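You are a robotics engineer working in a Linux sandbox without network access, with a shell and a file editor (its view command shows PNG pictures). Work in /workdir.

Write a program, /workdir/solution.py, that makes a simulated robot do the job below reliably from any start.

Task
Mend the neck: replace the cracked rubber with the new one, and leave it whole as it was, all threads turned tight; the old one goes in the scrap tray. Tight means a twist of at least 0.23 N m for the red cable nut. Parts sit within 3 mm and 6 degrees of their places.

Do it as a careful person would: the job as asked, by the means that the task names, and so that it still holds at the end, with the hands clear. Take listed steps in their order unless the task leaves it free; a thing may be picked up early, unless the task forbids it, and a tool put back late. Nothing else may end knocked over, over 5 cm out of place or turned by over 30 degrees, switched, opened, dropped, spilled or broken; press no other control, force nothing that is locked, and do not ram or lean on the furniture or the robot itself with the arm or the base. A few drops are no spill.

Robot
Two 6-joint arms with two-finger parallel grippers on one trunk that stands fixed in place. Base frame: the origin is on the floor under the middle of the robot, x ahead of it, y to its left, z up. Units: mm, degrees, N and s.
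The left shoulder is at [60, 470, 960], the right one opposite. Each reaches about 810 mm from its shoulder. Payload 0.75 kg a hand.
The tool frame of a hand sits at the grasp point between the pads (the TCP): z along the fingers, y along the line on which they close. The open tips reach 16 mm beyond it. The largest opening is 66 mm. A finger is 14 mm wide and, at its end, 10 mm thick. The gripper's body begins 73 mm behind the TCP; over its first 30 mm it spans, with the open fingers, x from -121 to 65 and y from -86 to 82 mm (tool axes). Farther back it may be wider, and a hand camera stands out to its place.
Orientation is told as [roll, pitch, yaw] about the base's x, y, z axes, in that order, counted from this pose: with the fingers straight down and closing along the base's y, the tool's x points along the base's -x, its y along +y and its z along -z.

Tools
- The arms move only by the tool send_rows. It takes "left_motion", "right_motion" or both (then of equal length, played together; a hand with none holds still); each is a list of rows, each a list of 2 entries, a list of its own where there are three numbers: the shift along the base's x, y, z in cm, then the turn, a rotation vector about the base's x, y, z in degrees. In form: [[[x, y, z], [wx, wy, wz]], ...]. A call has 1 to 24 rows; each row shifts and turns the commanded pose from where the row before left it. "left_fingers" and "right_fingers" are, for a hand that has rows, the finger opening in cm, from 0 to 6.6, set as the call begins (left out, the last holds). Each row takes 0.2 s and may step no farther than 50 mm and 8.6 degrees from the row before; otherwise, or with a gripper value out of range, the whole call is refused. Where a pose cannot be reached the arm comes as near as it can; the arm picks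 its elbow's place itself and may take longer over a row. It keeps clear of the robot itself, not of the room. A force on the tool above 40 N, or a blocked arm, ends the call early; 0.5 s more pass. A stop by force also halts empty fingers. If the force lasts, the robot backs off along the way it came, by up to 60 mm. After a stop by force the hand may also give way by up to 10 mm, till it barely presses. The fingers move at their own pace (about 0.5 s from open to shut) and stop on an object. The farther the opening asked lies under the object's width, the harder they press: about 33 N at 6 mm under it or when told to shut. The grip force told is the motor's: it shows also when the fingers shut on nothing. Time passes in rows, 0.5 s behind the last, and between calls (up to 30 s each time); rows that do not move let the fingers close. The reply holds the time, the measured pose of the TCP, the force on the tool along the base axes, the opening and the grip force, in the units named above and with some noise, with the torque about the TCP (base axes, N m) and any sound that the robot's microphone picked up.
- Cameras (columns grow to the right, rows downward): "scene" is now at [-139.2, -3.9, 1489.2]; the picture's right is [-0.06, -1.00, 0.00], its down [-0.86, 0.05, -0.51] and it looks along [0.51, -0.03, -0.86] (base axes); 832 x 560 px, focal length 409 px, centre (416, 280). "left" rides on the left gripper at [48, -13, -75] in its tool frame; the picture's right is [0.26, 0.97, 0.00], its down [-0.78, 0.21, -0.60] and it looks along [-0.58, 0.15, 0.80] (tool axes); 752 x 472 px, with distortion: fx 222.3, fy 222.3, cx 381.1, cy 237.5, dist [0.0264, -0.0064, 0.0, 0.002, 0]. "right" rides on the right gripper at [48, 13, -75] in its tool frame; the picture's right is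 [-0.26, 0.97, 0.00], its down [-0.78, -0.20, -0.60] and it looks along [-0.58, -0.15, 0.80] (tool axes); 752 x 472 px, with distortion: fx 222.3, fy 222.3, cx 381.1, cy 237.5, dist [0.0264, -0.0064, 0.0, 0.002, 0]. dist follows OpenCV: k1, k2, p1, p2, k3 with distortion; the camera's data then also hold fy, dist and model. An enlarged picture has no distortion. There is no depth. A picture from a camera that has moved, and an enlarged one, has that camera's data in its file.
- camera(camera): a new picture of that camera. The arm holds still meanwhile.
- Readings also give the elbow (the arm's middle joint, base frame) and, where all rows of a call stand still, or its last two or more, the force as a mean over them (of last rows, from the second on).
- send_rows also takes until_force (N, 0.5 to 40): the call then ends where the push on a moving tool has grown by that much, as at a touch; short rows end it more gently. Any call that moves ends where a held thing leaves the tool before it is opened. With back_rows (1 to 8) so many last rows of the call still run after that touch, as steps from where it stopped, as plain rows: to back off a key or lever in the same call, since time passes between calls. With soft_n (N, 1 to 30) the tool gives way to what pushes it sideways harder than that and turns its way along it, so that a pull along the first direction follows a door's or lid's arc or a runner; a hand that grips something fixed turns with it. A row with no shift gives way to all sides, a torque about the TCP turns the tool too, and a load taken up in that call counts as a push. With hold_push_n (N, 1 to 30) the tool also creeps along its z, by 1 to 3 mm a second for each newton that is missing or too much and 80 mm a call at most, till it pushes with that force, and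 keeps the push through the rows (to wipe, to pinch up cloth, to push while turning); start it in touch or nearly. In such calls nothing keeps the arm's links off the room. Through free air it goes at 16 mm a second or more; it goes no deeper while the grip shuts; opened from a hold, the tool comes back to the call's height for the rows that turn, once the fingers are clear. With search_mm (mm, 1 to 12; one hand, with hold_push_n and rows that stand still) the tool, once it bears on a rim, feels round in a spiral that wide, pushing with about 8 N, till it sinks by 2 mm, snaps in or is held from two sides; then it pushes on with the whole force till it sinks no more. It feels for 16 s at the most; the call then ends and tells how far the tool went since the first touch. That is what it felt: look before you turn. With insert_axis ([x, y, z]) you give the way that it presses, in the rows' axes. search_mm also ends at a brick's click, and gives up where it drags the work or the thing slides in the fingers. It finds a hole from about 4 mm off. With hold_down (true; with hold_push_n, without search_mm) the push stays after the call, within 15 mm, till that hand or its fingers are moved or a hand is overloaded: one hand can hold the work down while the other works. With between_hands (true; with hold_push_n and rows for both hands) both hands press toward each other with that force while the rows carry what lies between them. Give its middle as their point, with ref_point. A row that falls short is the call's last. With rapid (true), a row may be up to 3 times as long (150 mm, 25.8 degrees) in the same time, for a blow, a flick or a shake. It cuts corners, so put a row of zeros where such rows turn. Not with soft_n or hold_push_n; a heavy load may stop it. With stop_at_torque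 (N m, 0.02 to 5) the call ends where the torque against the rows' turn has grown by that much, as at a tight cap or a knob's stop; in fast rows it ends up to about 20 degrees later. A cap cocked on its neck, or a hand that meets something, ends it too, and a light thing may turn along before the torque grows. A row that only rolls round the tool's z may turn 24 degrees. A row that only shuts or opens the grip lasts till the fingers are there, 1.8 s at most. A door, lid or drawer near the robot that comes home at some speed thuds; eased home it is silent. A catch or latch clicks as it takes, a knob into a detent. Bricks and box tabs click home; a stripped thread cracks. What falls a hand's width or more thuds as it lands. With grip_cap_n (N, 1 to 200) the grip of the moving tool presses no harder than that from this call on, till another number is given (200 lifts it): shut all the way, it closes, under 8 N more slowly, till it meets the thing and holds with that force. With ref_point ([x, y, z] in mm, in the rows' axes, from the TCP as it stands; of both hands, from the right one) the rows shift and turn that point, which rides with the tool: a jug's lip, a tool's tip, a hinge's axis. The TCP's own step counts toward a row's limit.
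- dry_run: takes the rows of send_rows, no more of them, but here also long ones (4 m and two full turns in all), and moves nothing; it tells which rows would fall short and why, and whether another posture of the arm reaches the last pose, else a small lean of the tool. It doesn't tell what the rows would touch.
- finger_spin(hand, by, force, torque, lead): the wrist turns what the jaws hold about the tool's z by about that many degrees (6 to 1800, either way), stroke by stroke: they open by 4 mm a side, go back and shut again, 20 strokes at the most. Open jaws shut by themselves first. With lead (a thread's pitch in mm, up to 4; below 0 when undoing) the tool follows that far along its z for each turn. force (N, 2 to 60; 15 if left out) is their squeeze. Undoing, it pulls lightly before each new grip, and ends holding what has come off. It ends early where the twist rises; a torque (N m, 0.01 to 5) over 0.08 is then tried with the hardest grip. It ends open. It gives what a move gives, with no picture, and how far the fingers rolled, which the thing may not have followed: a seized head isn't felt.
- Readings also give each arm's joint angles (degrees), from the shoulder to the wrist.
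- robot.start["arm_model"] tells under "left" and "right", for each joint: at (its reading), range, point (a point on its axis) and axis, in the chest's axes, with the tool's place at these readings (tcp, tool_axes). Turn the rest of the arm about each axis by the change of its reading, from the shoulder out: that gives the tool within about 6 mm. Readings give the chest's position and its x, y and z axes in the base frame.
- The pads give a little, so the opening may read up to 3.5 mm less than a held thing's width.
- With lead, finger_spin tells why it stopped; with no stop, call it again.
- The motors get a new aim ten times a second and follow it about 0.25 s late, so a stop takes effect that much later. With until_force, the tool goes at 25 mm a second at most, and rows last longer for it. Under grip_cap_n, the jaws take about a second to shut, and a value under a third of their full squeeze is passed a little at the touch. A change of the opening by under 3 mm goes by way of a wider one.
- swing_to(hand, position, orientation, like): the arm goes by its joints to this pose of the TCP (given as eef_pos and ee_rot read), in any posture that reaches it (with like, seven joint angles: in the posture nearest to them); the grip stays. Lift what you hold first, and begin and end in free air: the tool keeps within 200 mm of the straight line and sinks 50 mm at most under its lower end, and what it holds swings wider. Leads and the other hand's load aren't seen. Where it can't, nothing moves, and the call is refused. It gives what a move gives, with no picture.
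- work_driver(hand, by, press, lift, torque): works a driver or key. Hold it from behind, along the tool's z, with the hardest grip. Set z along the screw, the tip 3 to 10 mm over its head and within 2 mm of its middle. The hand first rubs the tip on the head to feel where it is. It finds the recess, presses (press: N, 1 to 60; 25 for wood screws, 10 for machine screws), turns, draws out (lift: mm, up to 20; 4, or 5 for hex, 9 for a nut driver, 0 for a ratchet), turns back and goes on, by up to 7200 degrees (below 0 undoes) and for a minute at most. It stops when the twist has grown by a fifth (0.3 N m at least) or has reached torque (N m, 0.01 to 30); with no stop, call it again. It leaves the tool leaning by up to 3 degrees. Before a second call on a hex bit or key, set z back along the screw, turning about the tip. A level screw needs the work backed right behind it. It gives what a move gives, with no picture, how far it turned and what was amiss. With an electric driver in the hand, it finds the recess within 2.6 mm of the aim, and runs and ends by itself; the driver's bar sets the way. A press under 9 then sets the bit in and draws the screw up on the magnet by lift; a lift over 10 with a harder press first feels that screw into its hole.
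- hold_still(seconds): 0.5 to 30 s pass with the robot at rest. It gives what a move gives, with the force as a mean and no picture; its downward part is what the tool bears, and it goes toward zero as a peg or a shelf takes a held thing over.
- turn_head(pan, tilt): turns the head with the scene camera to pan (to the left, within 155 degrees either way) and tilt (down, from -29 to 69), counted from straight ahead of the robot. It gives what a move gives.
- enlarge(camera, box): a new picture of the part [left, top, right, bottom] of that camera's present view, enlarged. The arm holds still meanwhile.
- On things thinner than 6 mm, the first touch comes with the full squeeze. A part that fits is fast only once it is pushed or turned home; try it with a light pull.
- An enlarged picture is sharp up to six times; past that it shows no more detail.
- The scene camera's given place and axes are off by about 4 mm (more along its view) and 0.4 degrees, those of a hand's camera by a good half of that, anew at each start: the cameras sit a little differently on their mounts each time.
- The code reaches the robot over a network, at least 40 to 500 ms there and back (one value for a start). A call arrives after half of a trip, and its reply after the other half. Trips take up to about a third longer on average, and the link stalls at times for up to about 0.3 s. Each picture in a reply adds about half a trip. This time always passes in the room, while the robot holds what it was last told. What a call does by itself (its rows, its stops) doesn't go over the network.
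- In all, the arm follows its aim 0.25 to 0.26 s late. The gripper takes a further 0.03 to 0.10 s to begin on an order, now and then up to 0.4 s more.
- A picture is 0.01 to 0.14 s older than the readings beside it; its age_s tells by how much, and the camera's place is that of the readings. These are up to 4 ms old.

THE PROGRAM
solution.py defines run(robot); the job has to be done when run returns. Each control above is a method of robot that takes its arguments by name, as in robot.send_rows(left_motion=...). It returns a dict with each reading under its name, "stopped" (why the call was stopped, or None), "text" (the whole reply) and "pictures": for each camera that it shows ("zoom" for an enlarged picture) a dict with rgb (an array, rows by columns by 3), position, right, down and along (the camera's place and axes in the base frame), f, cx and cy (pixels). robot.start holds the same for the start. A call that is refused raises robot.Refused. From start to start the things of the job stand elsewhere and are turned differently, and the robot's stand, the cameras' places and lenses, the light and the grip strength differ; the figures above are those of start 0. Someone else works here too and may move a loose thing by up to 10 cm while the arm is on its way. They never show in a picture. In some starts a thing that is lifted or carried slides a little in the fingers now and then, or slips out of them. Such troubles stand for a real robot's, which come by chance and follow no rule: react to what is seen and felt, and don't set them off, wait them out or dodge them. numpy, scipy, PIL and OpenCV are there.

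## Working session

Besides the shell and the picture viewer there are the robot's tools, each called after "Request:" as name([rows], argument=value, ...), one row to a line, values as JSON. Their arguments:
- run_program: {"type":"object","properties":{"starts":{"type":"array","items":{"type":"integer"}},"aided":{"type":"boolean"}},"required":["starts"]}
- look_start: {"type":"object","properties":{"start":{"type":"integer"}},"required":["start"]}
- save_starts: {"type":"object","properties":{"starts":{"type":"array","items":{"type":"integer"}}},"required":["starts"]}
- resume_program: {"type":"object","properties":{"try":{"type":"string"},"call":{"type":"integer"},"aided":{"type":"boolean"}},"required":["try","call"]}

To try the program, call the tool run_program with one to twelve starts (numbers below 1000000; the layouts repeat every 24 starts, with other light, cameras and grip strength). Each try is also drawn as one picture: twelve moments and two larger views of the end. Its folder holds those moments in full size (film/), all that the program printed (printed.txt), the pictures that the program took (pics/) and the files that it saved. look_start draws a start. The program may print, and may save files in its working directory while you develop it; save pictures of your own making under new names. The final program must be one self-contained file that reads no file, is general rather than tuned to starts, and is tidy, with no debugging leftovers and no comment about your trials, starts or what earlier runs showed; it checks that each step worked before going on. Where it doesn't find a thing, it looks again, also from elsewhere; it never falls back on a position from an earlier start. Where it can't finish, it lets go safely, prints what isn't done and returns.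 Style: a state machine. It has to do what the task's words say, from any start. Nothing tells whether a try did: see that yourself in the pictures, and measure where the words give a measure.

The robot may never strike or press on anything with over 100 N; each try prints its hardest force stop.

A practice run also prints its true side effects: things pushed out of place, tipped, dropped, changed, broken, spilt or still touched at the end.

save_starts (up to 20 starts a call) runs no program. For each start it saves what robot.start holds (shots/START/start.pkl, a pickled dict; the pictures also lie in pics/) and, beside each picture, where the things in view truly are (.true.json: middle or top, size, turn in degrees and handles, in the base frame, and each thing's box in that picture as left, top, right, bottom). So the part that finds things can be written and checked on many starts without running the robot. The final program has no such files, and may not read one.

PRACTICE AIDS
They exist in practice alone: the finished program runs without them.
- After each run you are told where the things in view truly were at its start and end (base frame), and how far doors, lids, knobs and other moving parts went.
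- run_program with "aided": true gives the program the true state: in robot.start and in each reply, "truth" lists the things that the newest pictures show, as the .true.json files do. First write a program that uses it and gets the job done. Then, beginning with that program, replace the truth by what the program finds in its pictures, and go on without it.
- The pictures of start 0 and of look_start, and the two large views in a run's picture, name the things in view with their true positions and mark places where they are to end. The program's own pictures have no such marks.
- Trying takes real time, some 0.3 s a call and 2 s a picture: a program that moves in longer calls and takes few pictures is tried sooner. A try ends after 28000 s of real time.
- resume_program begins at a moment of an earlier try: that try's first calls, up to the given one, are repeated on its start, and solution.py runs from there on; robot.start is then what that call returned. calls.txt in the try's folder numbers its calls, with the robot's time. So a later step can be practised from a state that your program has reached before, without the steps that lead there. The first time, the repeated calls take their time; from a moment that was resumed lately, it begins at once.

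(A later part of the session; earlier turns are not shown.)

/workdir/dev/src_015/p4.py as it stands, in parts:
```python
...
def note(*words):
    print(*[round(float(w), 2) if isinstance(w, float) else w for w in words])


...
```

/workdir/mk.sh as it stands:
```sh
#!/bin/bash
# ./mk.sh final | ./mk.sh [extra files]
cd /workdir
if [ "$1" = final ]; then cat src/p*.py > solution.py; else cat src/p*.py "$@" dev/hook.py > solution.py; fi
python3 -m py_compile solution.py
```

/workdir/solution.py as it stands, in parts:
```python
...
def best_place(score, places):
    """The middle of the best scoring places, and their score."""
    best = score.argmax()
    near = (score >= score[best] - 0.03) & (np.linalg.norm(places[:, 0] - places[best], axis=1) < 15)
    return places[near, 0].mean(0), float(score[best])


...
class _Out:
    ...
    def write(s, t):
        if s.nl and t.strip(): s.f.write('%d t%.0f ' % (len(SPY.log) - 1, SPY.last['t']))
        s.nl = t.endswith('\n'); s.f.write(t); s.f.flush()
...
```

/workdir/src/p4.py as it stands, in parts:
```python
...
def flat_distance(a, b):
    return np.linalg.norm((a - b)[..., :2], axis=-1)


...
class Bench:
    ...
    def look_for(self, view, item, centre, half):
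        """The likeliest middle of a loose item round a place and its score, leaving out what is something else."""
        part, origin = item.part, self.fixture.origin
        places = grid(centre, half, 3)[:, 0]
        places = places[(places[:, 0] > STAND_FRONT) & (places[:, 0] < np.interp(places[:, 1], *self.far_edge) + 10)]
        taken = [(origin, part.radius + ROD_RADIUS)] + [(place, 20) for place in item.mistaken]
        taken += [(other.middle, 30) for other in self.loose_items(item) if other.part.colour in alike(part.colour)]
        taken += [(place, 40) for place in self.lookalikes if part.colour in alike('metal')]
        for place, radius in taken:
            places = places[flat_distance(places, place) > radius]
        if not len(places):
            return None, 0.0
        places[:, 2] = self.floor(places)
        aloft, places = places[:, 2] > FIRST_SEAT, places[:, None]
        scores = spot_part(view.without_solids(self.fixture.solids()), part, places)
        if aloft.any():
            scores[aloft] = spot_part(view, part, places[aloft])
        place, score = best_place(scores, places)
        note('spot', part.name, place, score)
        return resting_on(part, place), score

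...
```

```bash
        return self.arm.pose.point[2] - pose.point[2]

    def release(self, spare=14):
        self.arm.fingers(min(2 * self.item.part.radius + spare, FULL_OPENING))
        self.hold = None

    # ------------------------------------------------------------ looking

    def head_view(self, centre):
        """An enlarged view from the head of the table round a place."""
        corners = self.whole_view.pixel(centre + box_points((-230, 280), (-330, 330), [TABLE]))
        size = self.whole_view.labels.shape[::-1]
        box = np.r_[np.clip(corners.min(0), 0, size), np.clip(corners.max(0), 0, size)].astype(int)
        return View(self.robot.enlarge(camera='scene', box=box.tolist())['pictures']['zoom'])

    def new_overview(self):
        for arm in self.arms:
            self.park(arm)
        bench = self.bench
        bench.overview = self.head_view(self.view_centre).placed(bench.overview.eye, bench.overview.axes)
        bench.look_for_tray(bench.overview, self.fixture.origin, 400)
        return bench.overview

    def views_all_round(self):
        """Views of the table: from the head, from the hands on all sides of the neck, and farther to both sides."""
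        yield self.new_overview()
        origin = self.fixture.origin
        for side in (400, -400):
            yield self.head_view(origin + [0, side, 0])
        for arm in sorted(self.arms, key=lambda arm: arm is not self.main):
            away = unit((origin - arm.chain.shoulder) * [1, 1, 0])
            for side in (0, 130, -130):
                point = origin + side * np.cross(UP, away) + 1000 * UP
                point -= away * max(flat_distance(point, arm.chain.shoulder) - 560, 0)
                self.travel(arm, Pose(point, arm.facing(point, 12)))
                yield arm.look(WIDE)

    def sight_neck(self, arm, first=False):
        """Find the hand's true pose from a picture of the fixture."""
        view, pivot = arm.look(), arm.pose.point
        spread, reaches = [3, 3, 3, 1, 1, 1], (12, 8, 5, 3, 2)
        if first:
            place, score = spot_neck(view, self.fixture.origin, 50)
            if score > 0.5:
                view = view.placed(view.eye + self.fixture.origin - place, view.axes)
            pivot, spread, reaches = self.fixture.place(NUT_LEVEL), [6, 6, 8, 3, 3, 3], (30, 24, 18, 12, 8, 5, 3, 2)
        masked = view.without_solids(self.held_solids(), 14) if self.hold else view
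        moved, share = register(masked, fixture_outline(self.fixture), pivot, spread, reaches)
        note('neck', share)
        if share < 0.5:
            raise Setback('the neck does not look as it should')
        old = arm.shift
        arm.adopt(moved)
        note('  shift', arm.shift, 'change', arm.shift - old, 'swing', np.degrees(turn_vector(arm.swing)))
        return view.placed(moved.eye, moved.axes)

    def hover(self, arm, opening, lean=LEANS[0], yaw=0):
        """Bring the empty hand above the neck; gives its view from there."""
        self.travel(arm, Pose(self.fixture.origin, arm.facing(self.fixture.origin, lean, yaw)))
        arm.fingers(opening)
        return self.sight_neck(arm)

    def top_part_offset(self, view):
        """How far the uppermost part on the rod is from its place, or None if it is not seen there."""
        level = len(self.fixture.parts) - 1
        part, below = self.fixture.parts[level], copy.copy(self.fixture)
        below.parts = self.fixture.parts[:level]
        place = self.nut_place() if part is NUT else self.fixture.place(level)
        middle, share = fit_part(view, part, place, [1, 1, 5, 2, 2, 0.1], (12, 8, 5, 3, 2), below)
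        top = self.fixture.at(middle[2] - middle_height(part)) + top_face(part)
        note('top', part.name, middle - place, share, view.share(top, part.colour))
        return middle - place if share > 0.5 and view.share(top, part.colour) > 0.6 else None

    def sight_held(self, view):
        """Measure how the part lies in the fingers."""
        held = self.held_pose()
        middle, axis, strength = fit_held(view, self.item.part, *held)
        note('held', self.item.part.name, (middle - held.point) @ held.axes, axis @ held.axes * 57, strength)
        if strength > 1.5:
            self.record_hold(self.arm.pose, middle, axis)
        return strength > 1.5

    def look_closely(self, grip):
        """Bring the open hand above the loose item as for that grip, and measure how the item lies."""
        arm, item, was = grip.arm, self.item, self.item.middle
        pose = grip_pose(grip, item.part, was, item.axis[2])
        self.travel(arm, pose)
        arm.fingers(opening_for(item.part))
        arm.move(raised(pose, 50), 130)
        view = arm.look()
        item.middle, score = self.bench.look_for(view, item, was, 120)
        if score < LIKELY or not (self.bench.measure(view, item) or flat_distance(item.middle, was) > 20):
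            item.mistaken.append(was)
            item.lose()
            raise Setback(f'the {item.part.name} is not where it was seen')

    # ------------------------------------------------------------ the nut

    def nut_place(self):
        return self.fixture.place(NUT_LEVEL) + self.nut_slack * UP

    def nut_pose(self, roll=0.0):
        """The pose that has the nut on the last joint's axis, turned anticlockwise by roll."""
        pose = grip_pose(Grip(self.main, self.nut_lean, 0), NUT, self.nut_place(), on_pad=0)
        return Pose(pose.point, pose.axes @ about_z(-roll))

    def nut_roll(self):
        return self.arm.yaw(self.arm.pose)

    def least_nut_lean(self):
        top = self.fixture.place(NUT_LEVEL) + (NUT_TRAVEL + 5) * UP
        poses = ((lean, grip_pose(Grip(self.main, lean, 0), NUT, top, on_pad=0)) for lean in range(LEANS[0]))
        return next((lean for lean, pose in poses if self.main.spare_reach(pose) > SPARE_REACH), LEANS[0])

    def reach_for_nut(self):
        """Bring the open fingers round the nut on the rod."""
        self.item = self.bench.items[NUT_LEVEL]
        offset = self.top_part_offset(self.hover(self.main, opening_for(NUT)))
        if offset is None:
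            raise Setback('the nut is not on the rod')
        self.nut_slack += offset[2]
        self.arm.settle(raised(self.nut_pose(), NUT.height + 3), 2, 60)
        self.arm.settle(self.nut_pose(), 1.5, 40)

    def regrip_nut(self, roll):
        arm, start = self.arm, self.nut_roll()
        arm.fingers(opening_for(NUT))
        arm.follow([self.nut_pose(angle) for angle in np.linspace(start, roll, int(abs(roll - start) / 23) + 2)[1:]],
                   rapid=True)
        if np.linalg.norm(self.nut_pose().point - arm.pose.point) > 3:
            arm.settle(self.nut_pose(roll), 1.5, 40)
        arm.fingers(0)
        if abs(arm.opening - 2 * NUT.radius + 1.5) > 4:
            raise Setback('the fingers did not get the nut')

    def turn_nut(self, degrees, pace=23, twist=0.4):
        """Turn the gripped nut, and reckon how far it has gone on its thread. Tells whether it holds that twist."""
        start = self.nut_roll()
        stalled = self.arm.roll(degrees, pace, twist)
        self.nut_slack = float(np.clip(self.nut_slack + PITCH * (self.nut_roll() - start) / 360, -0.5, NUT_TRAVEL))
        note('turn', self.nut_roll() - start, self.nut_slack, self.arm.pose.point - self.nut_pose().point, self.arm.torque[2], stalled)
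        return stalled

    def nut_comes_off(self):
        """Pull lightly: a loose nut is taken along, else the hand comes back."""
        start = self.arm.pose
        for height in (11, 24):
            self.arm.move(raised(start, height), 40, free=False)
            note('pull', self.arm.pose.point - start.point)
            if self.arm.pose.point[2] < start.point[2] + height - 6:
                self.arm.move(start, 40, free=False)
                return False
        self.nut_slack = NUT_TRAVEL
        self.record_hold(start, self.nut_place(), UP)
        self.fixture.parts.pop()
        return True

    # ------------------------------------------------------------ the states

    def survey(self):
        """Find the neck, its cracked rubber, the tray and the new rubber with the head's camera."""
        for arm in self.arms:
            self.park(arm)
        for pan, tilt in ((0, 50), (25, 50), (-25, 50), (0, 35)):
            self.robot.turn_head(pan=pan, tilt=tilt)
            self.whole_view = View(self.robot.camera(camera='scene')['pictures']['scene'])
            self.view_centre, score = spot_neck(self.whole_view, [480, 0], 400)
            if score > 0.6:
                break
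        else:
            raise Setback('the neck is not in sight')
        view = self.head_view(self.view_centre)
        place = spot_neck(view, self.view_centre, 30)[0]
        yaw = plate_yaw(view, place)
        for freedom in (3, 0.3):
            fixture = Fixture(place, yaw, WHOLE_NECK)
            moved, share = register(view, fixture_outline(fixture), fixture.at(830),
                                    [8, 8, 8, 0.3, 0.3, freedom], (10, 6, 3, 2))
            yaw -= np.degrees(turn_vector(moved.axes.T @ view.axes)[2])
        toward = unit((moved.eye - place) * [1, 1, 0])
        wall = np.array([RUBBER.radius * about_z(a) @ toward + z * UP for z in (2, 4, 6) for a in range(-50, 51, 10)])
        brown = {level: moved.share(fixture.at(seat(level)) + wall, 'brown')
                 for level, part in enumerate(WHOLE_NECK) if part is RUBBER}
        level = max(brown, key=brown.get)
        note('survey', place, yaw, share, brown[level])
        if share < 0.5 or brown[level] < 0.3:
            raise Setback('the cracked rubber cannot be made out')
        fixture.parts[level] = CRACKED
        self.fixture, self.bench = fixture, Bench(self.arms, fixture, moved)
        self.main = min(self.arms, key=lambda arm: flat_distance(arm.chain.shoulder, place))
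        self.item = self.bench.new
        self.spot_new(moved)
        return self.calibrate

    def spot_new(self, view):
        new = self.bench.new
        if new.astray:
            middle, score = self.bench.look_for(view, new, self.fixture.origin, 300)
            if score > SURE:
                new.middle, new.astray = middle, False

    def calibrate(self):
        """Let each hand find its camera's mounting and its true pose, the main arm last."""
        for arm in sorted(self.arms, key=lambda arm: arm is self.main):
            if arm in self.calibrated:
                continue
            away = (self.fixture.origin - arm.chain.shoulder) * [1, 1, 0]
            back = max(np.linalg.norm(away) - 580, 0) + 15 * (self.setbacks.total() % 3)
            point = self.fixture.at(980) - back * unit(away)
            arm.fingers(FULL_OPENING)
            self.travel(arm, Pose(point, arm.facing(point, 12)))
            if not arm.calibrate():
                raise Setback('the fingers cannot be made out')
            self.spot_new(self.sight_neck(arm, first=True))
            self.calibrated.append(arm)
        self.nut_lean = self.least_nut_lean()
        note('nut lean', self.nut_lean)
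        return self.plan

    def due(self, item):
        """Whether it is this item's turn to go to where it belongs."""
        return item is self.bench.scrap or (self.scrapped and item.level == len(self.fixture.parts))

    def plan(self):
        bench, on_rod = self.bench, self.fixture.parts
        if not bench.tray_in_sight and not self.scrapped:
            return self.search_tray
        for item in bench.items + [bench.scrap]:
            if item.astray:
                self.item = item
                return self.fetch
        if CRACKED in on_rod:
            self.item = bench.scrap if on_rod[-1] is CRACKED else bench.items[len(on_rod) - 1]
            return self.undo_nut if on_rod[-1] is NUT else self.take_off
        if not self.scrapped or len(on_rod) < len(WHOLE_NECK):
            self.item = bench.items[len(on_rod)] if self.scrapped else bench.scrap
            return self.fetch
        return self.check if self.tight else self.tighten

    def undo_nut(self):
        self.reach_for_nut()
        for _ in range(20):
            self.regrip_nut(-STROKE / 2)
            self.turn_nut(STROKE)
            if self.nut_slack > NUT_TRAVEL - 0.3 and self.nut_comes_off():
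                return self.carry
        raise Setback('the nut does not come off')

    def take_off(self):
        item, part = self.item, self.item.part
        grip = self.bench.grip_on_rod(item, self.arm)
        if grip is None:
            raise Setback(f'there is no free place for the {part.name}')
        offset = self.top_part_offset(self.hover(grip.arm, opening_for(part), grip.lean))
        if offset is None:
            raise Setback(f'the {part.name} is not on top of the neck')
        self.pick(grip, self.fixture.place(item.level) + offset * [1, 1, 0], UP)
        self.fixture.parts.pop()
        self.lift()
        return self.carry

    def carry(self):
        """Choose where the held item goes next."""
        if not self.due(self.item) or not self.bench.delivers(self.item, self.arm, self.held_lean()):
            return self.lay_down
        return self.drop_in_tray if self.item is self.bench.scrap else self.put_on

    def lay_down(self):
        """Put the held item on a free place of the mat, as upright as the hand can turn it."""
        arm, item, part, lean = self.arm, self.item, self.item.part, self.held_lean()
        leans = np.clip(lean, 0, MOST_LEAN), np.clip(lean, LEANS[1], LEANS[-2])
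        spot, pose = next(filter(None, (self.bench.free_spot(item, arm, slant) for slant in leans)), (None, None))
        if spot is None:
            raise Setback('there is no free place on the mat')
        self.travel(arm, pose)
        view = arm.look()
        seen = 0 < lean + 5 < LEANS[-1] and self.sight_held(view)
        floor = spot + ring(np.linspace(8, part.radius + 8, 3), -middle_height(part), 16)
        view = view.without_solids(self.held_solids(), 8)
        note('lay', part.name, spot, arm.side, lean, arm.yaw(pose), view.share(floor, 'mat'), view.in_sight(floor))
        if view.share(floor, 'mat') < 0.9 and view.in_sight(floor) > 0.5:
            self.bench.spoiled.append(spot)
            raise Setback('something lies in that place')
        pose = self.resting_at(spot, TABLE, pose.axes)
        arm.move(raised(pose, 12), 110)
        if self.lower(pose) > 7:
            self.bench.spoiled.append(spot)
            raise Setback(f'the {part.name} met something')
        held = self.held_pose()
        item.middle, item.axis = np.r_[held.point[:2], spot[2]], UP
        item.astray = not seen or held.axes[2, 2] < 0.95
        self.release()
        self.rise(arm)
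        return self.plan

    def drop_in_tray(self):
        arm, bench = self.arm, self.bench
        for _ in range(3):
            grip, was = bench.scrap_grip(arm), bench.scrap_place()
            if grip is None:
                return self.lay_down
            self.travel(arm, grip_pose(grip, CRACKED, was))
            view = arm.look(WIDE).without_solids(self.held_solids() + self.fixture.solids(), 8)
            if not bench.look_for_tray(view, was, 200):
                return self.lay_down
            if flat_distance(bench.scrap_place(), was) < 15:
                break
        place = bench.scrap_place()
        pose = self.resting_at(place, TRAY_FLOOR, grip_pose(grip, CRACKED, place).axes)
        arm.settle(raised(pose, 32), 3, 110)
        if self.lower(raised(pose, 2)) > 9:
            raise Setback('the cracked rubber met the rim of the tray')
        self.release(8)
        bench.scrap.middle, self.scrapped = place, True
        self.rise(arm)
        return self.plan

    def fetch(self):
        """Look at a loose item till the hand stands over it as it is to grip it, and pick it up."""
        item, grip, was = self.item, None, None
        if item.middle is None:
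            return self.search
        for _ in range(6):
            costs = self.bench.grips(item, self.arm)
            if not costs:
                item.mistaken.append(item.middle)
                item.lose()
                raise Setback(f'the {item.part.name} is out of reach')
            best = min(costs, key=costs.get)
            if grip in costs and costs[grip] < costs[best] + 15 and flat_distance(item.middle, was) < 20:
                self.pick(grip, item.middle, item.axis)
                self.lift()
                item.middle, item.axis, item.astray, item.mistaken = None, UP, False, []
                return self.carry
            grip, was = best, item.middle
            note('fetch', item.part.name, was, item.axis * 57, grip.arm.side, grip[1:], costs[grip])
            self.look_closely(grip)
            if not item.astray and not self.due(item):
                return self.plan
        raise Setback(f'the {item.part.name} does not lie still')

    def search(self):
        item, bench = self.item, self.bench
        middle, score = None, LIKELY
        for view in self.views_all_round():
            middle, score = max((middle, score), bench.look_for(view, item, self.fixture.origin, 700),
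                                key=lambda found: found[1])
            if score > SURE:
                break
        if middle is None:
            item.mistaken.clear()
            raise Setback(f'the {item.part.name} is nowhere to be seen')
        item.middle = middle
        if item is bench.scrap and bench.inside_tray(middle) > 15:
            item.astray, self.scrapped = False, True
        return self.plan

    def search_tray(self):
        if not any(self.bench.look_for_tray(view, self.fixture.origin, 400) for view in self.views_all_round()):
            raise Setback('the scrap tray is nowhere to be seen')
        return self.plan

    def put_on(self):
        """Thread the held item onto the rod, set it down and see that it sits there."""
        arm, part, rod = self.arm, self.item.part, self.fixture
        place = rod.place(self.item.level)
        if part is NUT:
            self.nut_slack, self.threaded = NUT_TRAVEL, False
            place = self.nut_place()
        lean = self.held_lean()
        axes, over_tip = arm.facing(rod.origin, lean), resting_on(part, rod.at(ROD_TIP + 3))
        self.travel(arm, Pose(rod.origin, arm.facing(rod.origin, max(lean, LEANS[0]))))
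        seen = self.sight_held(self.sight_neck(arm))
        above = self.carrying_to(over_tip, axes)
        slid = np.linalg.norm(above.point - grip_pose(Grip(arm, lean, 0), part, over_tip).point)
        tipped, leaning = (np.degrees(np.arccos(min((a @ self.hold.axes)[2], 1))) for a in (axes, above.axes))
        if not seen or slid > 7 or tipped > 12 or leaning > 3:
            note('bad hold', seen, slid, tipped, leaning)
            return self.lay_down
        arm.settle(above, 1.5, 60)
        entered = self.carrying_to(rod.at(max(over_tip[2] - 16, place[2] - 4)), axes)
        for radius in (2.2, 3.5):
            arm.wriggle(entered, radius)
            depth = ROD_TIP - self.held_pose().point[2] + middle_height(part)
            note('wriggle', part.name, depth, arm.pose.point - entered.point)
            if depth > (3.5 if part is NUT else 6):
                break
        else:
            raise Setback(f'the {part.name} missed the rod')
        if part is not NUT and self.lower(self.carrying_to(place, axes), 50) > 6:
            raise Setback(f'the {part.name} stuck on the rod')
        self.release()
        rod.parts.append(part)
        offset = self.top_part_offset(self.hover(arm, opening_for(part), max(lean, LEANS[0])))
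        if offset is None or abs(offset[2]) > 3:
            raise Setback(f'the {part.name} does not sit in its place')
        return self.plan

    def tighten(self):
        """Turn the nut down till a quick stroke and then a slow one are both stopped by the twist."""
        self.reach_for_nut()
        twist = TWISTS[min(self.setbacks['tighten', self.item], len(TWISTS) - 1)]
        stalled = False
        for stroke in range(int(self.nut_slack / PITCH * 360 / STROKE) + 8):
            self.regrip_nut(STROKE / 2)
            if stalled and self.turn_nut(-60, 3, twist):
                self.tight = True
                self.release()
                self.rise(self.arm)
                return self.plan
            if not self.threaded:
                self.arm.move(raised(self.arm.pose, -3), 30, free=False)
            stalled = self.turn_nut(-STROKE / 2 - self.nut_roll(), twist=twist)
            if not self.threaded and stroke == 2:
                if self.nut_comes_off():
                    raise Setback('the thread has not taken')
                self.threaded = True
        raise Setback('the nut does not get tight')

    def check(self):
        self.nut_slack = 0.0
        offset = self.top_part_offset(self.hover(self.main, opening_for(NUT)))
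        if offset is None or abs(offset[2]) > 2.5:
            self.tight = False
            raise Setback('the nut does not sit in its place')
        view = self.new_overview()
        places = grid(self.bench.tray.point, 35, 3) + TRAY_FLOOR * UP
        score = view.share(places + top_face(CRACKED), 'brown').max()
        note('scrap', score)
        if score < 0.5:
            self.scrapped = False
            self.bench.scrap.lose()
            raise Setback('the cracked rubber is not in the tray')
        print('The neck is mended and the cracked rubber lies in the scrap tray.')
        return None

    def recover(self):
        """Get the hand clear after a setback."""
        if self.fixture is None:
            return self.survey
        if len(self.calibrated) < len(self.arms):
            return self.calibrate
        if self.holding():
            self.lift()
            self.item.middle, self.item.axis, self.item.astray = None, UP, False
            return self.carry
        if self.hold:
            self.item.lose()
        self.release()
        self.rise(self.arm)
        return self.take_stock

    def take_stock(self):
        """Find out whether the item at hand is on the rod: a part that was lost may have fallen onto it."""
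        item, fixture = self.item, self.fixture
        if item.middle is not None or len(fixture.parts) - item.level not in (0, 1):
            return self.plan
        below = fixture.parts[:item.level]
        fixture.parts, item.astray = below + [item.part], False
        with contextlib.suppress(Setback):
            view = self.hover(self.main, FULL_OPENING, yaw=(0, 25, -25)[self.setbacks.total() % 3])
            if self.top_part_offset(view) is not None:
                return self.plan
        fixture.parts = below
        item.lose()
        return self.plan

    def give_up(self):
        """Let go safely and tell what is not done."""
        with contextlib.suppress(Setback, self.robot.Refused):
            if self.holding():
                self.lay_down()
        with contextlib.suppress(Setback, self.robot.Refused):
            if self.holding():
                self.arm.move(at_height(self.arm.pose, TABLE + TIP), 25, free=False, until_force=12)
        for arm in sorted(self.arms, key=lambda arm: arm is not self.arm):
            with contextlib.suppress(Setback, self.robot.Refused):
                arm.fingers(FULL_OPENING)
                self.park(arm)
        parts = self.fixture.parts if self.fixture else [CRACKED]
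        undone = [text for text, done in (('the cracked rubber is not in the scrap tray', self.scrapped),
                                          ('the neck is not whole with the new rubber', parts == WHOLE_NECK),
                                          ('the nut is not tight', self.tight)) if not done]
        print('Not done:', '; '.join(undone) or 'the result could not be checked')
        return None

    def after_setback(self, state, trouble):
        print(f'Setback in {state.__name__}: {trouble}')
        step = state.__name__, self.item
        self.setbacks[step] += 1
        hopeless = self.setbacks[step] >= MOST_OF_A_KIND or self.setbacks.total() >= MOST_SETBACKS
        return self.give_up if hopeless else self.recover


def note(*words):
    print(*[round(float(w), 2) if isinstance(w, float) else w for w in words])


def run(robot):
    job = Job(robot)
    state = job.survey
    for _ in range(MOST_STATES):
        note('==', state.__name__)
        try:
            state = state()
        except (Setback, robot.Refused) as trouble:
            state = job.after_setback(state, trouble)
        if state is None:
            return
    job.give_up()
EOF
python3 - <<'EOF'
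def sub(f, a, b):
    s = open(f).read(); assert s.count(a) == 1, (f, a, s.count(a)); open(f, 'w').write(s.replace(a, b))
sub('/workdir/src/p2.py', '''ALIKE = dict(metal=('metal', 'white'), white=('metal', 'white'), plate=('plate', 'black'))
''', '''

def alike(colour):
    """The colours that a surface of this one may show."""
    return dict(metal=('metal', 'white'), white=('metal', 'white'), plate=('plate', 'black')).get(colour, (colour,))
''')
sub('/workdir/src/p2.py', "ALIKE.get(colour, (colour,))", "alike(colour)")
sub('/workdir/src/p5.py', '''        self.arm = self.main = self.fixture = self.bench = self.whole_view = self.item = self.hold = None
''', '''        self.arm = self.main = self.item = self.hold = None
        self.fixture = self.bench = self.whole_view = self.view_centre = None
''')
EOF
cat > dev/plan_sim.py <<'EOF'
exec(open('/workdir/dev/lib.py').read())
note=lambda *a:None
class R:
    def __init__(s,st): s.start=st
def make(s):
    st=pickle.load(open(f'/workdir/shots/{s}/start.pkl','rb')); T=truths(s)
    j=Job(R(st)); neck=T['red cable nut']*[1,1,0]
    j.fixture=Fixture(neck,0,WHOLE_NECK); j.fixture.parts[4]=CRACKED
    j.bench=b=Bench(j.arms,j.fixture,View(st['pictures']['scene']))
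    j.main=min(j.arms,key=lambda a:flat_distance(a.chain.shoulder,neck))
    if 'rubber' in T: b.new.middle=T['rubber']; b.new.astray=False
    if 'neck scrap' in T: b.tray=Pose(T['neck scrap']*[1,1,0],about_z(90))
    j.arm=j.main; j.nut_lean=j.least_nut_lean()
    return j,b,neck
f=lambda g:f'{g.arm.side[0]}{g.lean}/{g.yaw}'
if __name__=='__main__':
  for s in map(int,sys.argv[1:]):
    t0=time.time(); j,b,neck=make(s); slow=0
    out=[f'{s} {neck[:2]} {j.main.side[0]} nut{j.nut_lean} la{len(b.lookalikes)}']
    for item in b.items[:4:-1]:
        g=Grip(j.main,j.nut_lean,0) if item.part is NUT else b.grip_on_rod(item,j.arm)
        if g is None: out.append('NOGRIP'); continue
        j.arm=g.arm; j.fixture.parts.pop(); t1=time.time()
        w=b.free_spot(item,g.arm,g.lean); slow=max(slow,time.time()-t1)
        if w is None: out.append('NOSPOT'); continue
        item.middle=w[0]; out.append(f'{f(g._replace(yaw=round(g.arm.yaw(w[1]))))}{(w[0]-neck)[:2].astype(int).tolist()}'.replace(' ',''))
    g=b.grip_on_rod(b.scrap,j.arm); j.fixture.parts.pop(); out.append('| scrap '+f(g)+str(b.delivers(b.scrap,g.arm,g.lean))[0])
    for item in b.items[4:]:
        if item.middle is not None:
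            c=b.grips(item,j.arm)
            if not c: out.append('NONE')
            else:
                g=min(c,key=c.get); j.arm=g.arm; d=b.delivers(item,g.arm,g.lean); out.append(f(g)+'FT'[bool(d)])
                if not d: w=b.free_spot(item,g.arm,max(g.lean,0)); out.append('relay'+str(w and (w[0]-neck)[:2].astype(int)))
        item.middle=None; j.fixture.parts.append(item.part)
    print(' '.join(out),'%.0fs %.1f'%(time.time()-t0,slow))
EOF
nproc; (for k in 0 1 2 3; do python3 dev/plan_sim.py $(seq $k 4 23) & done; wait) 2>&1 | sort -n
```

```text
2
0 [435. 123.] l nut0 la19 l0/0[90,120] l12/0[40,140] l12/0[-120,-90] l12/0[-20,150] l12/0[-90,120] | scrap l12/0T l12/-15T l12/0T l12/0T l12/0T l12/0T l12/0T 7s 0.1
1 [435.  73.] l nut0 la22 l0/0[70,130] l12/0[20,150] l12/0[-50,140] l12/0[-120,90] l12/0[-100,-110] | scrap l12/0T l12/-30T l12/0T l12/0T l12/0T l12/0T l12/0T 7s 0.1
2 [435.  73.] l nut0 la22 l0/0[10,150] l12/0[60,140] l12/0[-120,-90] l12/0[-120,90] l12/0[-120,-10] | scrap l12/0T l12/15T l12/0T l12/0T l12/0T l12/0T l12/0T 7s 0.1
3 [485.  73.] l nut1 la20 l1/0[-60,140] l12/0[-10,150] l12/0[-120,90] l12/0[-150,20] l12/0[-140,-60] | scrap l12/0F l12/0T l12/0T l12/0T l12/0T l12/0T l12/0T 8s 0.1
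4 [435. 123.] l nut0 la23 l0/0[90,120] l12/0[40,140] l12/0[-120,-90] l12/0[-20,150] l12/0[-90,120] | scrap l12/0T l12/-60T l12/0T l12/0T l12/0T l12/0T l12/0T 8s 0.1
5 [485. 123.] l nut0 la16 l0/0[-10,150] l12/0[-120,90] l12/0[-150,30] l12/0[-140,-50] l12/0[60,130] | scrap l12/0T l12/0T l12/0T l12/0T l12/0T l12/0T l12/0T 7s 0.1
6 [485.  73.] l nut1 la16 l1/0[0,150] l12/0[-50,140] l12/0[-110,100] l12/0[-150,30] l12/0[-140,-50] | scrap l12/0F l12/0T l12/0T l12/0T l12/0T l12/0T l12/0T 7s 0.1
7 [385. -27.] r nut0 la17 r0/-30[-60,-140] r12/0[-70,130] l12/0[110,100] l12/0[-20,180] l12/0[80,180] | scrap r12/0T l12/15T l12/0T l12/0T l12/0T l12/0T r12/0T 8s 0.2
8 [435. 123.] l nut0 la19 l0/0[60,140] l12/0[10,150] l12/0[-120,-90] l12/0[-50,140] l12/0[-120,90] | scrap l12/0T l12/0T l12/0T l12/0T l12/0T l12/0T l12/0T 6s 0.1
9 [435.  23.] l nut2 la23 l2/0[-30,150] l12/0[20,150] l12/0[80,130] l12/0[-120,40] l12/0[-120,-90] | scrap r17/0T l12/0T l12/0T l12/0T l12/0T l12/0T l12/0T 6s 0.1
10 [435. 123.] l nut0 la17 l0/0[-110,-100] l12/0[-120,90] l12/0[-70,130] l12/0[10,150] l12/-30[80,120] | scrap l12/0T l12/-30T l12/-15T l12/0T l12/0T l12/0T l12/0T 6s 0.1
11 [385. -27.] r nut0 la20 r0/0[90,-120] r12/0[40,-140] r12/0[-30,-150] r12/0[70,-190] l12/0[100,150] | scrap l12/0T l12/0T l12/0T r12/-30T r12/0T r12/0T r12/0T 6s 0.1
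12 [435. 123.] l nut0 la14 l0/0[90,120] l12/0[40,140] l12/0[-120,90] l12/0[-20,150] l12/0[-80,-120] | scrap l12/0T l12/-30T l12/0T l12/0T l12/0T l12/0T l12/0T 6s 0.1
13 [435.  23.] l nut2 la16 l2/0[50,140] l12/0[100,110] l12/0[-120,-90] l12/0[-120,30] l12/0[120,170] | scrap l12/0T r28/0F relay[  50 -140] l12/0T l12/0T l12/0T l12/0T l12/0T 5s 0.1
14 [435. -27.] r nut1 la19 r1/0[-60,-150] r12/0[-100,-110] r12/0[-120,90] r12/30[-130,-60] r12/0[-120,-180] | scrap r12/0T l17/0T r12/0T r12/30T r12/0T r12/0T r12/0T 6s 0.1
15 [435. 123.] l nut0 la20 l0/0[0,150] l12/0[-50,140] l12/0[90,120] l12/0[-100,110] l12/0[-120,-90] | scrap l12/0T l12/0T l12/0T l12/0T l12/0T l12/0T l12/0T 6s 0.1
16 [385. -27.] r nut0 la23 r0/-30[-60,-140] r12/0[130,-70] r12/30[-80,110] r12/0[170,-120] r12/-30[200,-190] | scrap r12/0T l12/15T r12/-30T r12/0T r12/30T r12/0T r12/0T 6s 0.1
17 [ 385. -127.] r nut0 la15 r0/0[-60,-140] r12/0[-70,130] r12/0[-10,150] r12/0[100,110] r22/0[170,80] | scrap r12/0T r22/75T r22/0T r12/0T r12/0T r12/0T r12/0T 5s 0.1
18 [435.  73.] l nut0 la21 l0/0[-50,140] l12/0[0,150] l12/0[70,130] l12/0[-120,-90] l12/0[-120,0] | scrap l12/0T l12/15T l12/0T l12/0T l12/0T l12/0T l12/0T 6s 0.1
19 [435. 123.] l nut0 la18 l0/0[-130,-70] l12/0[-100,-110] l12/0[-120,90] l12/0[-60,140] l12/0[20,150] | scrap l12/0T l12/30T l12/0T l12/-15T l12/0T l12/0T l12/-30T 6s 0.1
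20 [435. -77.] r nut0 la16 r0/0[-60,-150] r12/0[-100,-110] r12/0[-120,90] r12/30[-130,-60] r12/0[-50,140] | scrap r12/0T l12/0F relay[ 40 130] r12/0T r12/30T r12/0T r12/0T r12/0T 5s 0.1
21 [435. 123.] l nut0 la21 l0/0[-50,140] l12/0[-100,110] l12/0[90,120] l12/0[-120,-90] l12/0[-120,50] | scrap l12/0T l12/0T l12/0T l12/0T l12/0T l12/0T l12/0T 6s 0.1
22 [435.  23.] l nut2 la9 l2/0[-20,150] l12/0[-80,130] l12/-30[-130,80] l12/0[-120,-90] l12/0[-120,0] | scrap r17/0T l12/0T l12/0T l12/0T l12/-30T l12/0T l12/0T 5s 0.1
23 [435. 123.] l nut0 la17 l0/0[0,150] l12/0[-50,140] l12/0[-110,100] l12/0[-120,-90] l12/0[70,120] | scrap l12/0T l12/0T l12/0T l12/0T l12/0T l12/0T l12/0T 4s 0.1
```

```bash
cd /workdir && python3 - <<'EOF'
def sub(f, a, b):
    s = open(f).read(); assert s.count(a) == 1, (f, a, s.count(a)); open(f, 'w').write(s.replace(a, b))
sub('/workdir/src/p4.py', '''        place, score = best_place(scores, places)
        note('spot',''', '''        place, score = best_place(scores * (1 - 0.1 * flat_distance(places[:, 0], centre) / half), places)
        note('spot',''')
EOF
./mk.sh && python3 -m pyflakes solution.py 2>/dev/null | head
```

```text
(no output)
```

Request:
run_program(starts=[1,3,5,11,16,20], aided=true)

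```text
start 1: the program ran to its end; ended at 671 s after 368 calls; force stops 0; side effects: none; picture: runs/016_start1/film.png
truly, at the start (base frame, mm): rubber middle [435.0, 73.0, 780.0], turned -90.0 degrees; neck disc middle [435.0, 73.0, 792.0], turned -90.0 degrees; rubber middle [435.0, 73.0, 805.0], turned -90.0 degrees; neck disc middle [435.0, 73.0, 817.0], turned -90.0 degrees; rubber middle [307.0, 39.0, 748.0], turned 131.0 degrees; neck disc middle [435.0, 73.0, 842.0], turned -90.0 degrees; rubber middle [435.0, 73.0, 855.0], turned -90.0 degrees; blue head plate middle [435.0, 73.0, 869.0], turned -90.0 degrees; cable bushing middle [435.0, 73.0, 882.0], turned -90.0 degrees; red cable nut middle [435.0, 73.0, 897.0], turned -90.0 degrees; cracked rubber middle [435.0, 73.0, 830.0], turned -90.0 degrees; neck scrap top [475.0, -72.0, 744.0], turned -90.0 degrees; load cell middle [469.0, 373.0, 758.0], turned -90.0 degrees; brown mailer right inner wall middle [329.0, 390.0, 741.0], turned to -0.0 degrees (shut 90.0, open 0.0); scrap tray middle [475.0, -72.0, 752.0], turned -90.0 degrees; brown mailer right wall top middle [329.0, 417.0, 741.0], turned to -0.0 degrees (shut 90.0, open 0.0)
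truly, at the end (base frame, mm): rubber middle [435.0, 73.0, 780.0], turned -90.0 degrees; neck disc middle [435.0, 73.0, 792.0], turned -90.0 degrees; rubber middle [435.0, 73.0, 805.0], turned -90.0 degrees; neck disc middle [435.0, 73.0, 817.0], turned -90.0 degrees; rubber middle [435.0, 73.0, 829.0], turned 156.0 degrees; neck disc middle [435.0, 72.0, 842.0], turned -88.0 degrees; rubber middle [435.0, 73.0, 854.0], turned -91.0 degrees; blue head plate middle [436.0, 73.0, 868.0], turned -75.0 degrees; cable bushing middle [436.0, 73.0, 881.0], turned -90.0 degrees; red cable nut middle [435.0, 73.0, 897.0], turned -66.0 degrees; cracked rubber middle [478.0, -72.0, 752.0], turned -96.0 degrees; neck scrap top [475.0, -72.0, 744.0], turned -90.0 degrees; brown mailer right front ear middle [262.0, 454.0, 741.0], turned to -0.0 degrees (shut 90.0, open 0.0); brown mailer right inner wall middle [329.0, 390.0, 741.0], turned to -0.0 degrees (shut 90.0, open 0.0); brown mailer right wall top middle [329.0, 417.0, 741.0], turned to -0.0 degrees (shut 90.0, open 0.0); brown mailer right outer wall middle [329.0, 445.0, 741.0], turned to -0.0 degrees (shut 90.0, open 0.0)
truly, parts that move: brown mailer right inner wall turns from 90 (shut) to 0 (open) degrees: -0 at the start, -0 to -0 on the way, -0 at the end; brown mailer right wall top turns from 90 (shut) to 0 (open) degrees: -0 at the start, -0 to -0 on the way, -0 at the end; brown mailer right front ear turns from 90 (shut) to 0 (open) degrees: -0 at the start, -0 to -0 on the way, -0 at the end; brown mailer right outer wall turns from 90 (shut) to 0 (open) degrees: -0 at the start, -0 to -0 on the way, -0 at the end; brown mailer right back ear turns from 90 (shut) to 0 (open) degrees: 0 at the start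, 0 to 0 on the way, 0 at the end; brown mailer right lid wing turns from 90 (shut) to 0 (open) degrees: 0 at the start, 0 to 0 on the way, 0 at the end
368 t671 scrap 1.0
368 t671 The neck is mended and the cracked rubber lies in the scrap tray.

start 3: the program ran to its end; ended at 750 s after 387 calls; force stops 0; side effects: none; picture: runs/016_start3/film.png
truly, at the start (base frame, mm): rubber middle [485.0, 73.0, 780.0], turned -90.0 degrees; neck disc middle [485.0, 73.0, 792.0], turned -90.0 degrees; rubber middle [485.0, 73.0, 805.0], turned -90.0 degrees; neck disc middle [485.0, 73.0, 817.0], turned -90.0 degrees; rubber middle [368.0, 256.0, 748.0], turned 126.0 degrees; neck disc middle [485.0, 73.0, 842.0], turned -90.0 degrees; rubber middle [485.0, 73.0, 855.0], turned -90.0 degrees; blue head plate middle [485.0, 73.0, 869.0], turned -90.0 degrees; cable bushing middle [485.0, 73.0, 882.0], turned -90.0 degrees; red cable nut middle [485.0, 73.0, 897.0], turned -90.0 degrees; cracked rubber middle [485.0, 73.0, 830.0], turned -90.0 degrees; neck scrap top [525.0, -72.0, 744.0], turned -90.0 degrees; brown mailer right inner wall middle [379.0, 390.0, 741.0], turned to -0.0 degrees (shut 90.0, open 0.0); brown mailer right wall top middle [379.0, 417.0, 741.0], turned to -0.0 degrees (shut 90.0, open 0.0); load cell middle [519.0, 373.0, 758.0], turned -90.0 degrees; brown mailer right outer wall middle [379.0, 445.0, 741.0], turned to -0.0 degrees (shut 90.0, open 0.0)
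truly, at the end (base frame, mm): rubber middle [485.0, 73.0, 780.0], turned -90.0 degrees; neck disc middle [485.0, 73.0, 792.0], turned -90.0 degrees; rubber middle [485.0, 73.0, 805.0], turned -90.0 degrees; neck disc middle [485.0, 73.0, 817.0], turned -90.0 degrees; rubber middle [484.0, 73.0, 829.0], turned 117.0 degrees; neck disc middle [484.0, 73.0, 842.0], turned -90.0 degrees; rubber middle [485.0, 73.0, 854.0], turned -90.0 degrees; blue head plate middle [484.0, 73.0, 868.0], turned -90.0 degrees; cable bushing middle [484.0, 73.0, 881.0], turned -90.0 degrees; red cable nut middle [485.0, 73.0, 897.0], turned -58.0 degrees; cracked rubber middle [522.0, -75.0, 752.0], turned -114.0 degrees; neck scrap top [525.0, -73.0, 744.0], turned -90.0 degrees; brown mailer right front ear middle [312.0, 454.0, 741.0], turned to -0.0 degrees (shut 90.0, open 0.0); brown mailer right inner wall middle [379.0, 390.0, 741.0], turned to -0.0 degrees (shut 90.0, open 0.0); brown mailer right wall top middle [379.0, 417.0, 741.0], turned to -0.0 degrees (shut 90.0, open 0.0); brown mailer right outer wall middle [379.0, 445.0, 741.0], turned to -0.0 degrees (shut 90.0, open 0.0)
truly, parts that move: brown mailer right inner wall turns from 90 (shut) to 0 (open) degrees: -0 at the start, -0 to -0 on the way, -0 at the end; brown mailer right wall top turns from 90 (shut) to 0 (open) degrees: -0 at the start, -0 to -0 on the way, -0 at the end; brown mailer right outer wall turns from 90 (shut) to 0 (open) degrees: -0 at the start, -0 to -0 on the way, -0 at the end; brown mailer right front ear turns from 90 (shut) to 0 (open) degrees: -0 at the start, -0 to -0 on the way, -0 at the end; brown mailer right back ear turns from 90 (shut) to 0 (open) degrees: 0 at the start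, 0 to 0 on the way, 0 at the end
387 t749 scrap 1.0
387 t749 The neck is mended and the cracked rubber lies in the scrap tray.

start 5: the program ran to its end; ended at 710 s after 384 calls; force stops 0; side effects: none; picture: runs/016_start5/film.png
truly, at the start (base frame, mm): rubber middle [485.0, 123.0, 780.0], turned -90.0 degrees; neck disc middle [485.0, 123.0, 792.0], turned -90.0 degrees; rubber middle [485.0, 123.0, 805.0], turned -90.0 degrees; neck disc middle [485.0, 123.0, 817.0], turned -90.0 degrees; rubber middle [418.0, 250.0, 748.0], turned 162.0 degrees; neck disc middle [485.0, 123.0, 842.0], turned -90.0 degrees; rubber middle [485.0, 123.0, 855.0], turned -90.0 degrees; blue head plate middle [485.0, 123.0, 869.0], turned -90.0 degrees; cable bushing middle [485.0, 123.0, 882.0], turned -90.0 degrees; red cable nut middle [485.0, 123.0, 897.0], turned -90.0 degrees; cracked rubber middle [485.0, 123.0, 830.0], turned -90.0 degrees; neck scrap top [525.0, -22.0, 744.0], turned -90.0 degrees; scrap tray middle [525.0, -22.0, 752.0], turned -90.0 degrees
truly, at the end (base frame, mm): rubber middle [485.0, 123.0, 780.0], turned -90.0 degrees; neck disc middle [485.0, 123.0, 792.0], turned -90.0 degrees; rubber middle [485.0, 123.0, 805.0], turned -90.0 degrees; neck disc middle [485.0, 123.0, 817.0], turned -90.0 degrees; rubber middle [485.0, 123.0, 829.0], turned 140.0 degrees; neck disc middle [485.0, 123.0, 842.0], turned -113.0 degrees; rubber middle [485.0, 123.0, 854.0], turned 45.0 degrees; blue head plate middle [485.0, 123.0, 868.0], turned -90.0 degrees; cable bushing middle [485.0, 123.0, 881.0], turned -90.0 degrees; red cable nut middle [485.0, 123.0, 897.0], turned -120.0 degrees; cracked rubber middle [525.0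, -22.0, 752.0], turned -97.0 degrees; neck scrap top [526.0, -23.0, 744.0], turned -90.0 degrees; brown mailer right front ear middle [312.0, 504.0, 741.0], turned to -0.0 degrees (shut 90.0, open 0.0); brown mailer right inner wall middle [379.0, 440.0, 741.0], turned to -0.0 degrees (shut 90.0, open 0.0); brown mailer right wall top middle [379.0, 467.0, 741.0], turned to -0.0 degrees (shut 90.0, open 0.0); brown mailer right outer wall middle [379.0, 495.0, 741.0], turned to -0.0 degrees (shut 90.0, open 0.0)
truly, parts that move: brown mailer right front ear turns from 90 (shut) to 0 (open) degrees: -0 at the start, -0 to -0 on the way, -0 at the end; brown mailer right inner wall turns from 90 (shut) to 0 (open) degrees: -0 at the start, -0 to -0 on the way, -0 at the end; brown mailer right wall top turns from 90 (shut) to 0 (open) degrees: -0 at the start, -0 to -0 on the way, -0 at the end; brown mailer right outer wall turns from 90 (shut) to 0 (open) degrees: -0 at the start, -0 to -0 on the way, -0 at the end; brown mailer right back ear turns from 90 (shut) to 0 (open) degrees: 0 at the start, 0 to 0 on the way, 0 at the end; brown mailer right lid wing turns from 90 (shut) to 0 (open) degrees: 0 at the start, 0 to 0 on the way, 0 at the end
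384 t710 scrap 1.0
384 t710 The neck is mended and the cracked rubber lies in the scrap tray.

start 11: the program ran to its end; ended at 187 s after 104 calls; force stops 0; side effects: none; picture: runs/016_start11/film.png
truly, at the start (base frame, mm): rubber middle [385.0, -27.0, 780.0], turned -90.0 degrees; neck disc middle [385.0, -27.0, 792.0], turned -90.0 degrees; rubber middle [385.0, -27.0, 805.0], turned -90.0 degrees; neck disc middle [385.0, -27.0, 817.0], turned -90.0 degrees; rubber middle [497.0, 41.0, 748.0], turned -30.0 degrees; neck disc middle [385.0, -27.0, 842.0], turned -90.0 degrees; rubber middle [385.0, -27.0, 855.0], turned -90.0 degrees; blue head plate middle [385.0, -27.0, 869.0], turned -90.0 degrees; cable bushing middle [385.0, -27.0, 882.0], turned -90.0 degrees; red cable nut middle [385.0, -27.0, 897.0], turned -90.0 degrees; cracked rubber middle [385.0, -27.0, 830.0], turned -90.0 degrees; neck scrap top [348.0, 118.0, 744.0], turned -70.0 degrees; scrap tray middle [348.0, 118.0, 752.0], turned -70.0 degrees; load cell middle [419.0, 273.0, 758.0], turned -90.0 degrees; brown mailer right inner wall middle [279.0, 290.0, 741.0], turned to -0.0 degrees (shut 90.0, open 0.0); brown mailer right wall top middle [279.0, 317.0, 741.0], turned to -0.0 degrees (shut 90.0, open 0.0)
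truly, at the end (base frame, mm): rubber middle [385.0, -27.0, 780.0], turned -90.0 degrees; neck disc middle [385.0, -27.0, 792.0], turned -90.0 degrees; rubber middle [385.0, -27.0, 805.0], turned -90.0 degrees; neck disc middle [385.0, -27.0, 817.0], turned -90.0 degrees; rubber middle [497.0, 41.0, 748.0], turned -30.0 degrees; neck disc middle [385.0, -27.0, 842.0], turned -90.0 degrees; rubber middle [385.0, -27.0, 855.0], turned -90.0 degrees; blue head plate middle [385.0, -27.0, 869.0], turned -90.0 degrees; cable bushing middle [385.0, -27.0, 882.0], turned -90.0 degrees; red cable nut middle [486.0, -197.0, 748.0], turned -172.0 degrees; cracked rubber middle [385.0, -27.0, 830.0], turned -90.0 degrees; neck scrap top [348.0, 118.0, 744.0], turned -70.0 degrees; brown mailer right front ear middle [212.0, 355.0, 741.0], turned to -0.0 degrees (shut 90.0, open 0.0); brown mailer right outer wall middle [279.0, 345.0, 741.0], turned to -0.0 degrees (shut 90.0, open 0.0); brown mailer front wall middle [210.0, 443.0, 741.0], turned to 0.0 degrees (shut 90.0, open 0.0); brown mailer middle [279.0, 443.0, 741.0], turned -90.0 degrees
truly, parts that move: brown mailer right inner wall turns from 90 (shut) to 0 (open) degrees: -0 at the start, -0 to -0 on the way, -0 at the end; brown mailer right wall top turns from 90 (shut) to 0 (open) degrees: -0 at the start, -0 to -0 on the way, -0 at the end; brown mailer right front ear turns from 90 (shut) to 0 (open) degrees: -0 at the start, -0 to -0 on the way, -0 at the end; brown mailer right outer wall turns from 90 (shut) to 0 (open) degrees: -0 at the start, -0 to -0 on the way, -0 at the end; brown mailer front wall turns from 90 (shut) to 0 (open) degrees: 0 at the start, 0 to 0 on the way, 0 at the end
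97 t163 lay cable nut [ 488.7 -195.3  751.8] right 0.69 29.8 0.1 1.0
104 t186 Not done: the cracked rubber is not in the scrap tray; the neck is not whole with the new rubber; the nut is not tight

start 16: the program ran to its end; ended at 741 s after 363 calls; force stops 0; side effects: none; picture: runs/016_start16/film.png
truly, at the start (base frame, mm): rubber middle [385.0, -27.0, 780.0], turned -90.0 degrees; neck disc middle [385.0, -27.0, 792.0], turned -90.0 degrees; rubber middle [385.0, -27.0, 805.0], turned -90.0 degrees; neck disc middle [385.0, -27.0, 817.0], turned -90.0 degrees; rubber middle [372.0, 121.0, 748.0], turned 137.0 degrees; neck disc middle [385.0, -27.0, 842.0], turned -90.0 degrees; rubber middle [385.0, -27.0, 855.0], turned -90.0 degrees; blue head plate middle [385.0, -27.0, 869.0], turned -90.0 degrees; cable bushing middle [385.0, -27.0, 882.0], turned -90.0 degrees; red cable nut middle [385.0, -27.0, 897.0], turned -90.0 degrees; cracked rubber middle [385.0, -27.0, 830.0], turned -90.0 degrees; neck scrap top [425.0, -172.0, 744.0], turned -90.0 degrees; brown mailer right inner wall middle [279.0, 290.0, 741.0], turned to -0.0 degrees (shut 90.0, open 0.0); scrap tray middle [425.0, -172.0, 752.0], turned -90.0 degrees; load cell middle [419.0, 273.0, 758.0], turned -90.0 degrees; brown mailer right wall top middle [279.0, 317.0, 741.0], turned to -0.0 degrees (shut 90.0, open 0.0)
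truly, at the end (base frame, mm): rubber middle [385.0, -27.0, 780.0], turned -90.0 degrees; neck disc middle [385.0, -27.0, 792.0], turned -90.0 degrees; rubber middle [385.0, -27.0, 805.0], turned -90.0 degrees; neck disc middle [385.0, -27.0, 817.0], turned -90.0 degrees; rubber middle [385.0, -27.0, 829.0], turned 113.0 degrees; neck disc middle [385.0, -26.0, 842.0], turned -100.0 degrees; rubber middle [385.0, -27.0, 854.0], turned -60.0 degrees; blue head plate middle [385.0, -27.0, 868.0], turned -90.0 degrees; cable bushing middle [385.0, -26.0, 881.0], turned -90.0 degrees; red cable nut middle [385.0, -27.0, 897.0], turned -93.0 degrees; cracked rubber middle [425.0, -173.0, 752.0], turned -105.0 degrees; neck scrap top [425.0, -172.0, 744.0], turned -90.0 degrees; brown mailer right front ear middle [212.0, 355.0, 741.0], turned to -0.0 degrees (shut 90.0, open 0.0); brown mailer front wall middle [210.0, 443.0, 741.0], turned to 0.0 degrees (shut 90.0, open 0.0); brown mailer middle [279.0, 443.0, 741.0], turned -90.0 degrees; brown mailer right outer wall middle [279.0, 345.0, 741.0], turned to -0.0 degrees (shut 90.0, open 0.0)
truly, parts that move: brown mailer right inner wall turns from 90 (shut) to 0 (open) degrees: -0 at the start, -0 to -0 on the way, -0 at the end; brown mailer right wall top turns from 90 (shut) to 0 (open) degrees: -0 at the start, -0 to -0 on the way, -0 at the end; brown mailer right front ear turns from 90 (shut) to 0 (open) degrees: -0 at the start, -0 to -0 on the way, -0 at the end; brown mailer front wall turns from 90 (shut) to 0 (open) degrees: 0 at the start, 0 to 0 on the way, 0 at the end; brown mailer right outer wall turns from 90 (shut) to 0 (open) degrees: -0 at the start, -0 to -0 on the way, -0 at the end; brown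 mailer right back ear turns from 90 (shut) to 0 (open) degrees: 0 at the start, 0 to 0 on the way, 0 at the end
363 t740 scrap 1.0
363 t740 The neck is mended and the cracked rubber lies in the scrap tray.

start 20: the program ran to its end; ended at 205 s after 110 calls; force stops 0; side effects: none; picture: runs/016_start20/film.png
truly, at the start (base frame, mm): rubber middle [435.0, -77.0, 780.0], turned -90.0 degrees; neck disc middle [435.0, -77.0, 792.0], turned -90.0 degrees; rubber middle [435.0, -77.0, 805.0], turned -90.0 degrees; neck disc middle [435.0, -77.0, 817.0], turned -90.0 degrees; rubber middle [464.0, 112.0, 748.0], turned 131.0 degrees; neck disc middle [435.0, -77.0, 842.0], turned -90.0 degrees; rubber middle [435.0, -77.0, 855.0], turned -90.0 degrees; blue head plate middle [435.0, -77.0, 869.0], turned -90.0 degrees; cable bushing middle [435.0, -77.0, 882.0], turned -90.0 degrees; red cable nut middle [435.0, -77.0, 897.0], turned -90.0 degrees; cracked rubber middle [435.0, -77.0, 830.0], turned -90.0 degrees; neck scrap top [475.0, -222.0, 744.0], turned -90.0 degrees; scrap tray middle [475.0, -222.0, 752.0], turned -90.0 degrees; brown mailer right inner wall middle [329.0, 240.0, 741.0], turned to -0.0 degrees (shut 90.0, open 0.0); brown mailer right wall top middle [329.0, 267.0, 741.0], turned to -0.0 degrees (shut 90.0, open 0.0); load cell middle [469.0, 223.0, 758.0], turned -90.0 degrees
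truly, at the end (base frame, mm): rubber middle [435.0, -77.0, 780.0], turned -90.0 degrees; neck disc middle [435.0, -77.0, 792.0], turned -90.0 degrees; rubber middle [435.0, -77.0, 805.0], turned -90.0 degrees; neck disc middle [435.0, -77.0, 817.0], turned -90.0 degrees; rubber middle [464.0, 112.0, 748.0], turned 131.0 degrees; neck disc middle [435.0, -77.0, 842.0], turned -90.0 degrees; rubber middle [435.0, -77.0, 855.0], turned -90.0 degrees; blue head plate middle [435.0, -77.0, 869.0], turned -90.0 degrees; cable bushing middle [435.0, -77.0, 882.0], turned -90.0 degrees; red cable nut middle [372.0, -176.0, 748.0], turned -41.0 degrees; cracked rubber middle [435.0, -77.0, 830.0], turned -90.0 degrees; neck scrap top [475.0, -222.0, 744.0], turned -90.0 degrees; brown mailer front wall middle [260.0, 393.0, 741.0], turned to 0.0 degrees (shut 90.0, open 0.0); brown mailer middle [329.0, 393.0, 741.0], turned -90.0 degrees; brown mailer right front ear middle [262.0, 305.0, 741.0], turned to -0.0 degrees (shut 90.0, open 0.0); brown mailer left front ear middle [262.0, 481.0, 741.0], turned to -0.0 degrees (shut 90.0, open 0.0)
truly, parts that move: brown mailer right inner wall turns from 90 (shut) to 0 (open) degrees: -0 at the start, -0 to -0 on the way, -0 at the end; brown mailer right wall top turns from 90 (shut) to 0 (open) degrees: -0 at the start, -0 to -0 on the way, -0 at the end; brown mailer front wall turns from 90 (shut) to 0 (open) degrees: 0 at the start, 0 to 0 on the way, 0 at the end; brown mailer left front ear turns from 90 (shut) to 0 (open) degrees: -0 at the start, -0 to -0 on the way, -0 at the end; brown mailer right front ear turns from 90 (shut) to 0 (open) degrees: -0 at the start, -0 to -0 on the way, -0 at the end
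103 t182 lay cable nut [ 360.  -170.   751.8] right 0.92 -29.76 0.04 1.0
110 t205 Not done: the cracked rubber is not in the scrap tray; the neck is not whole with the new rubber; the nut is not tight
```

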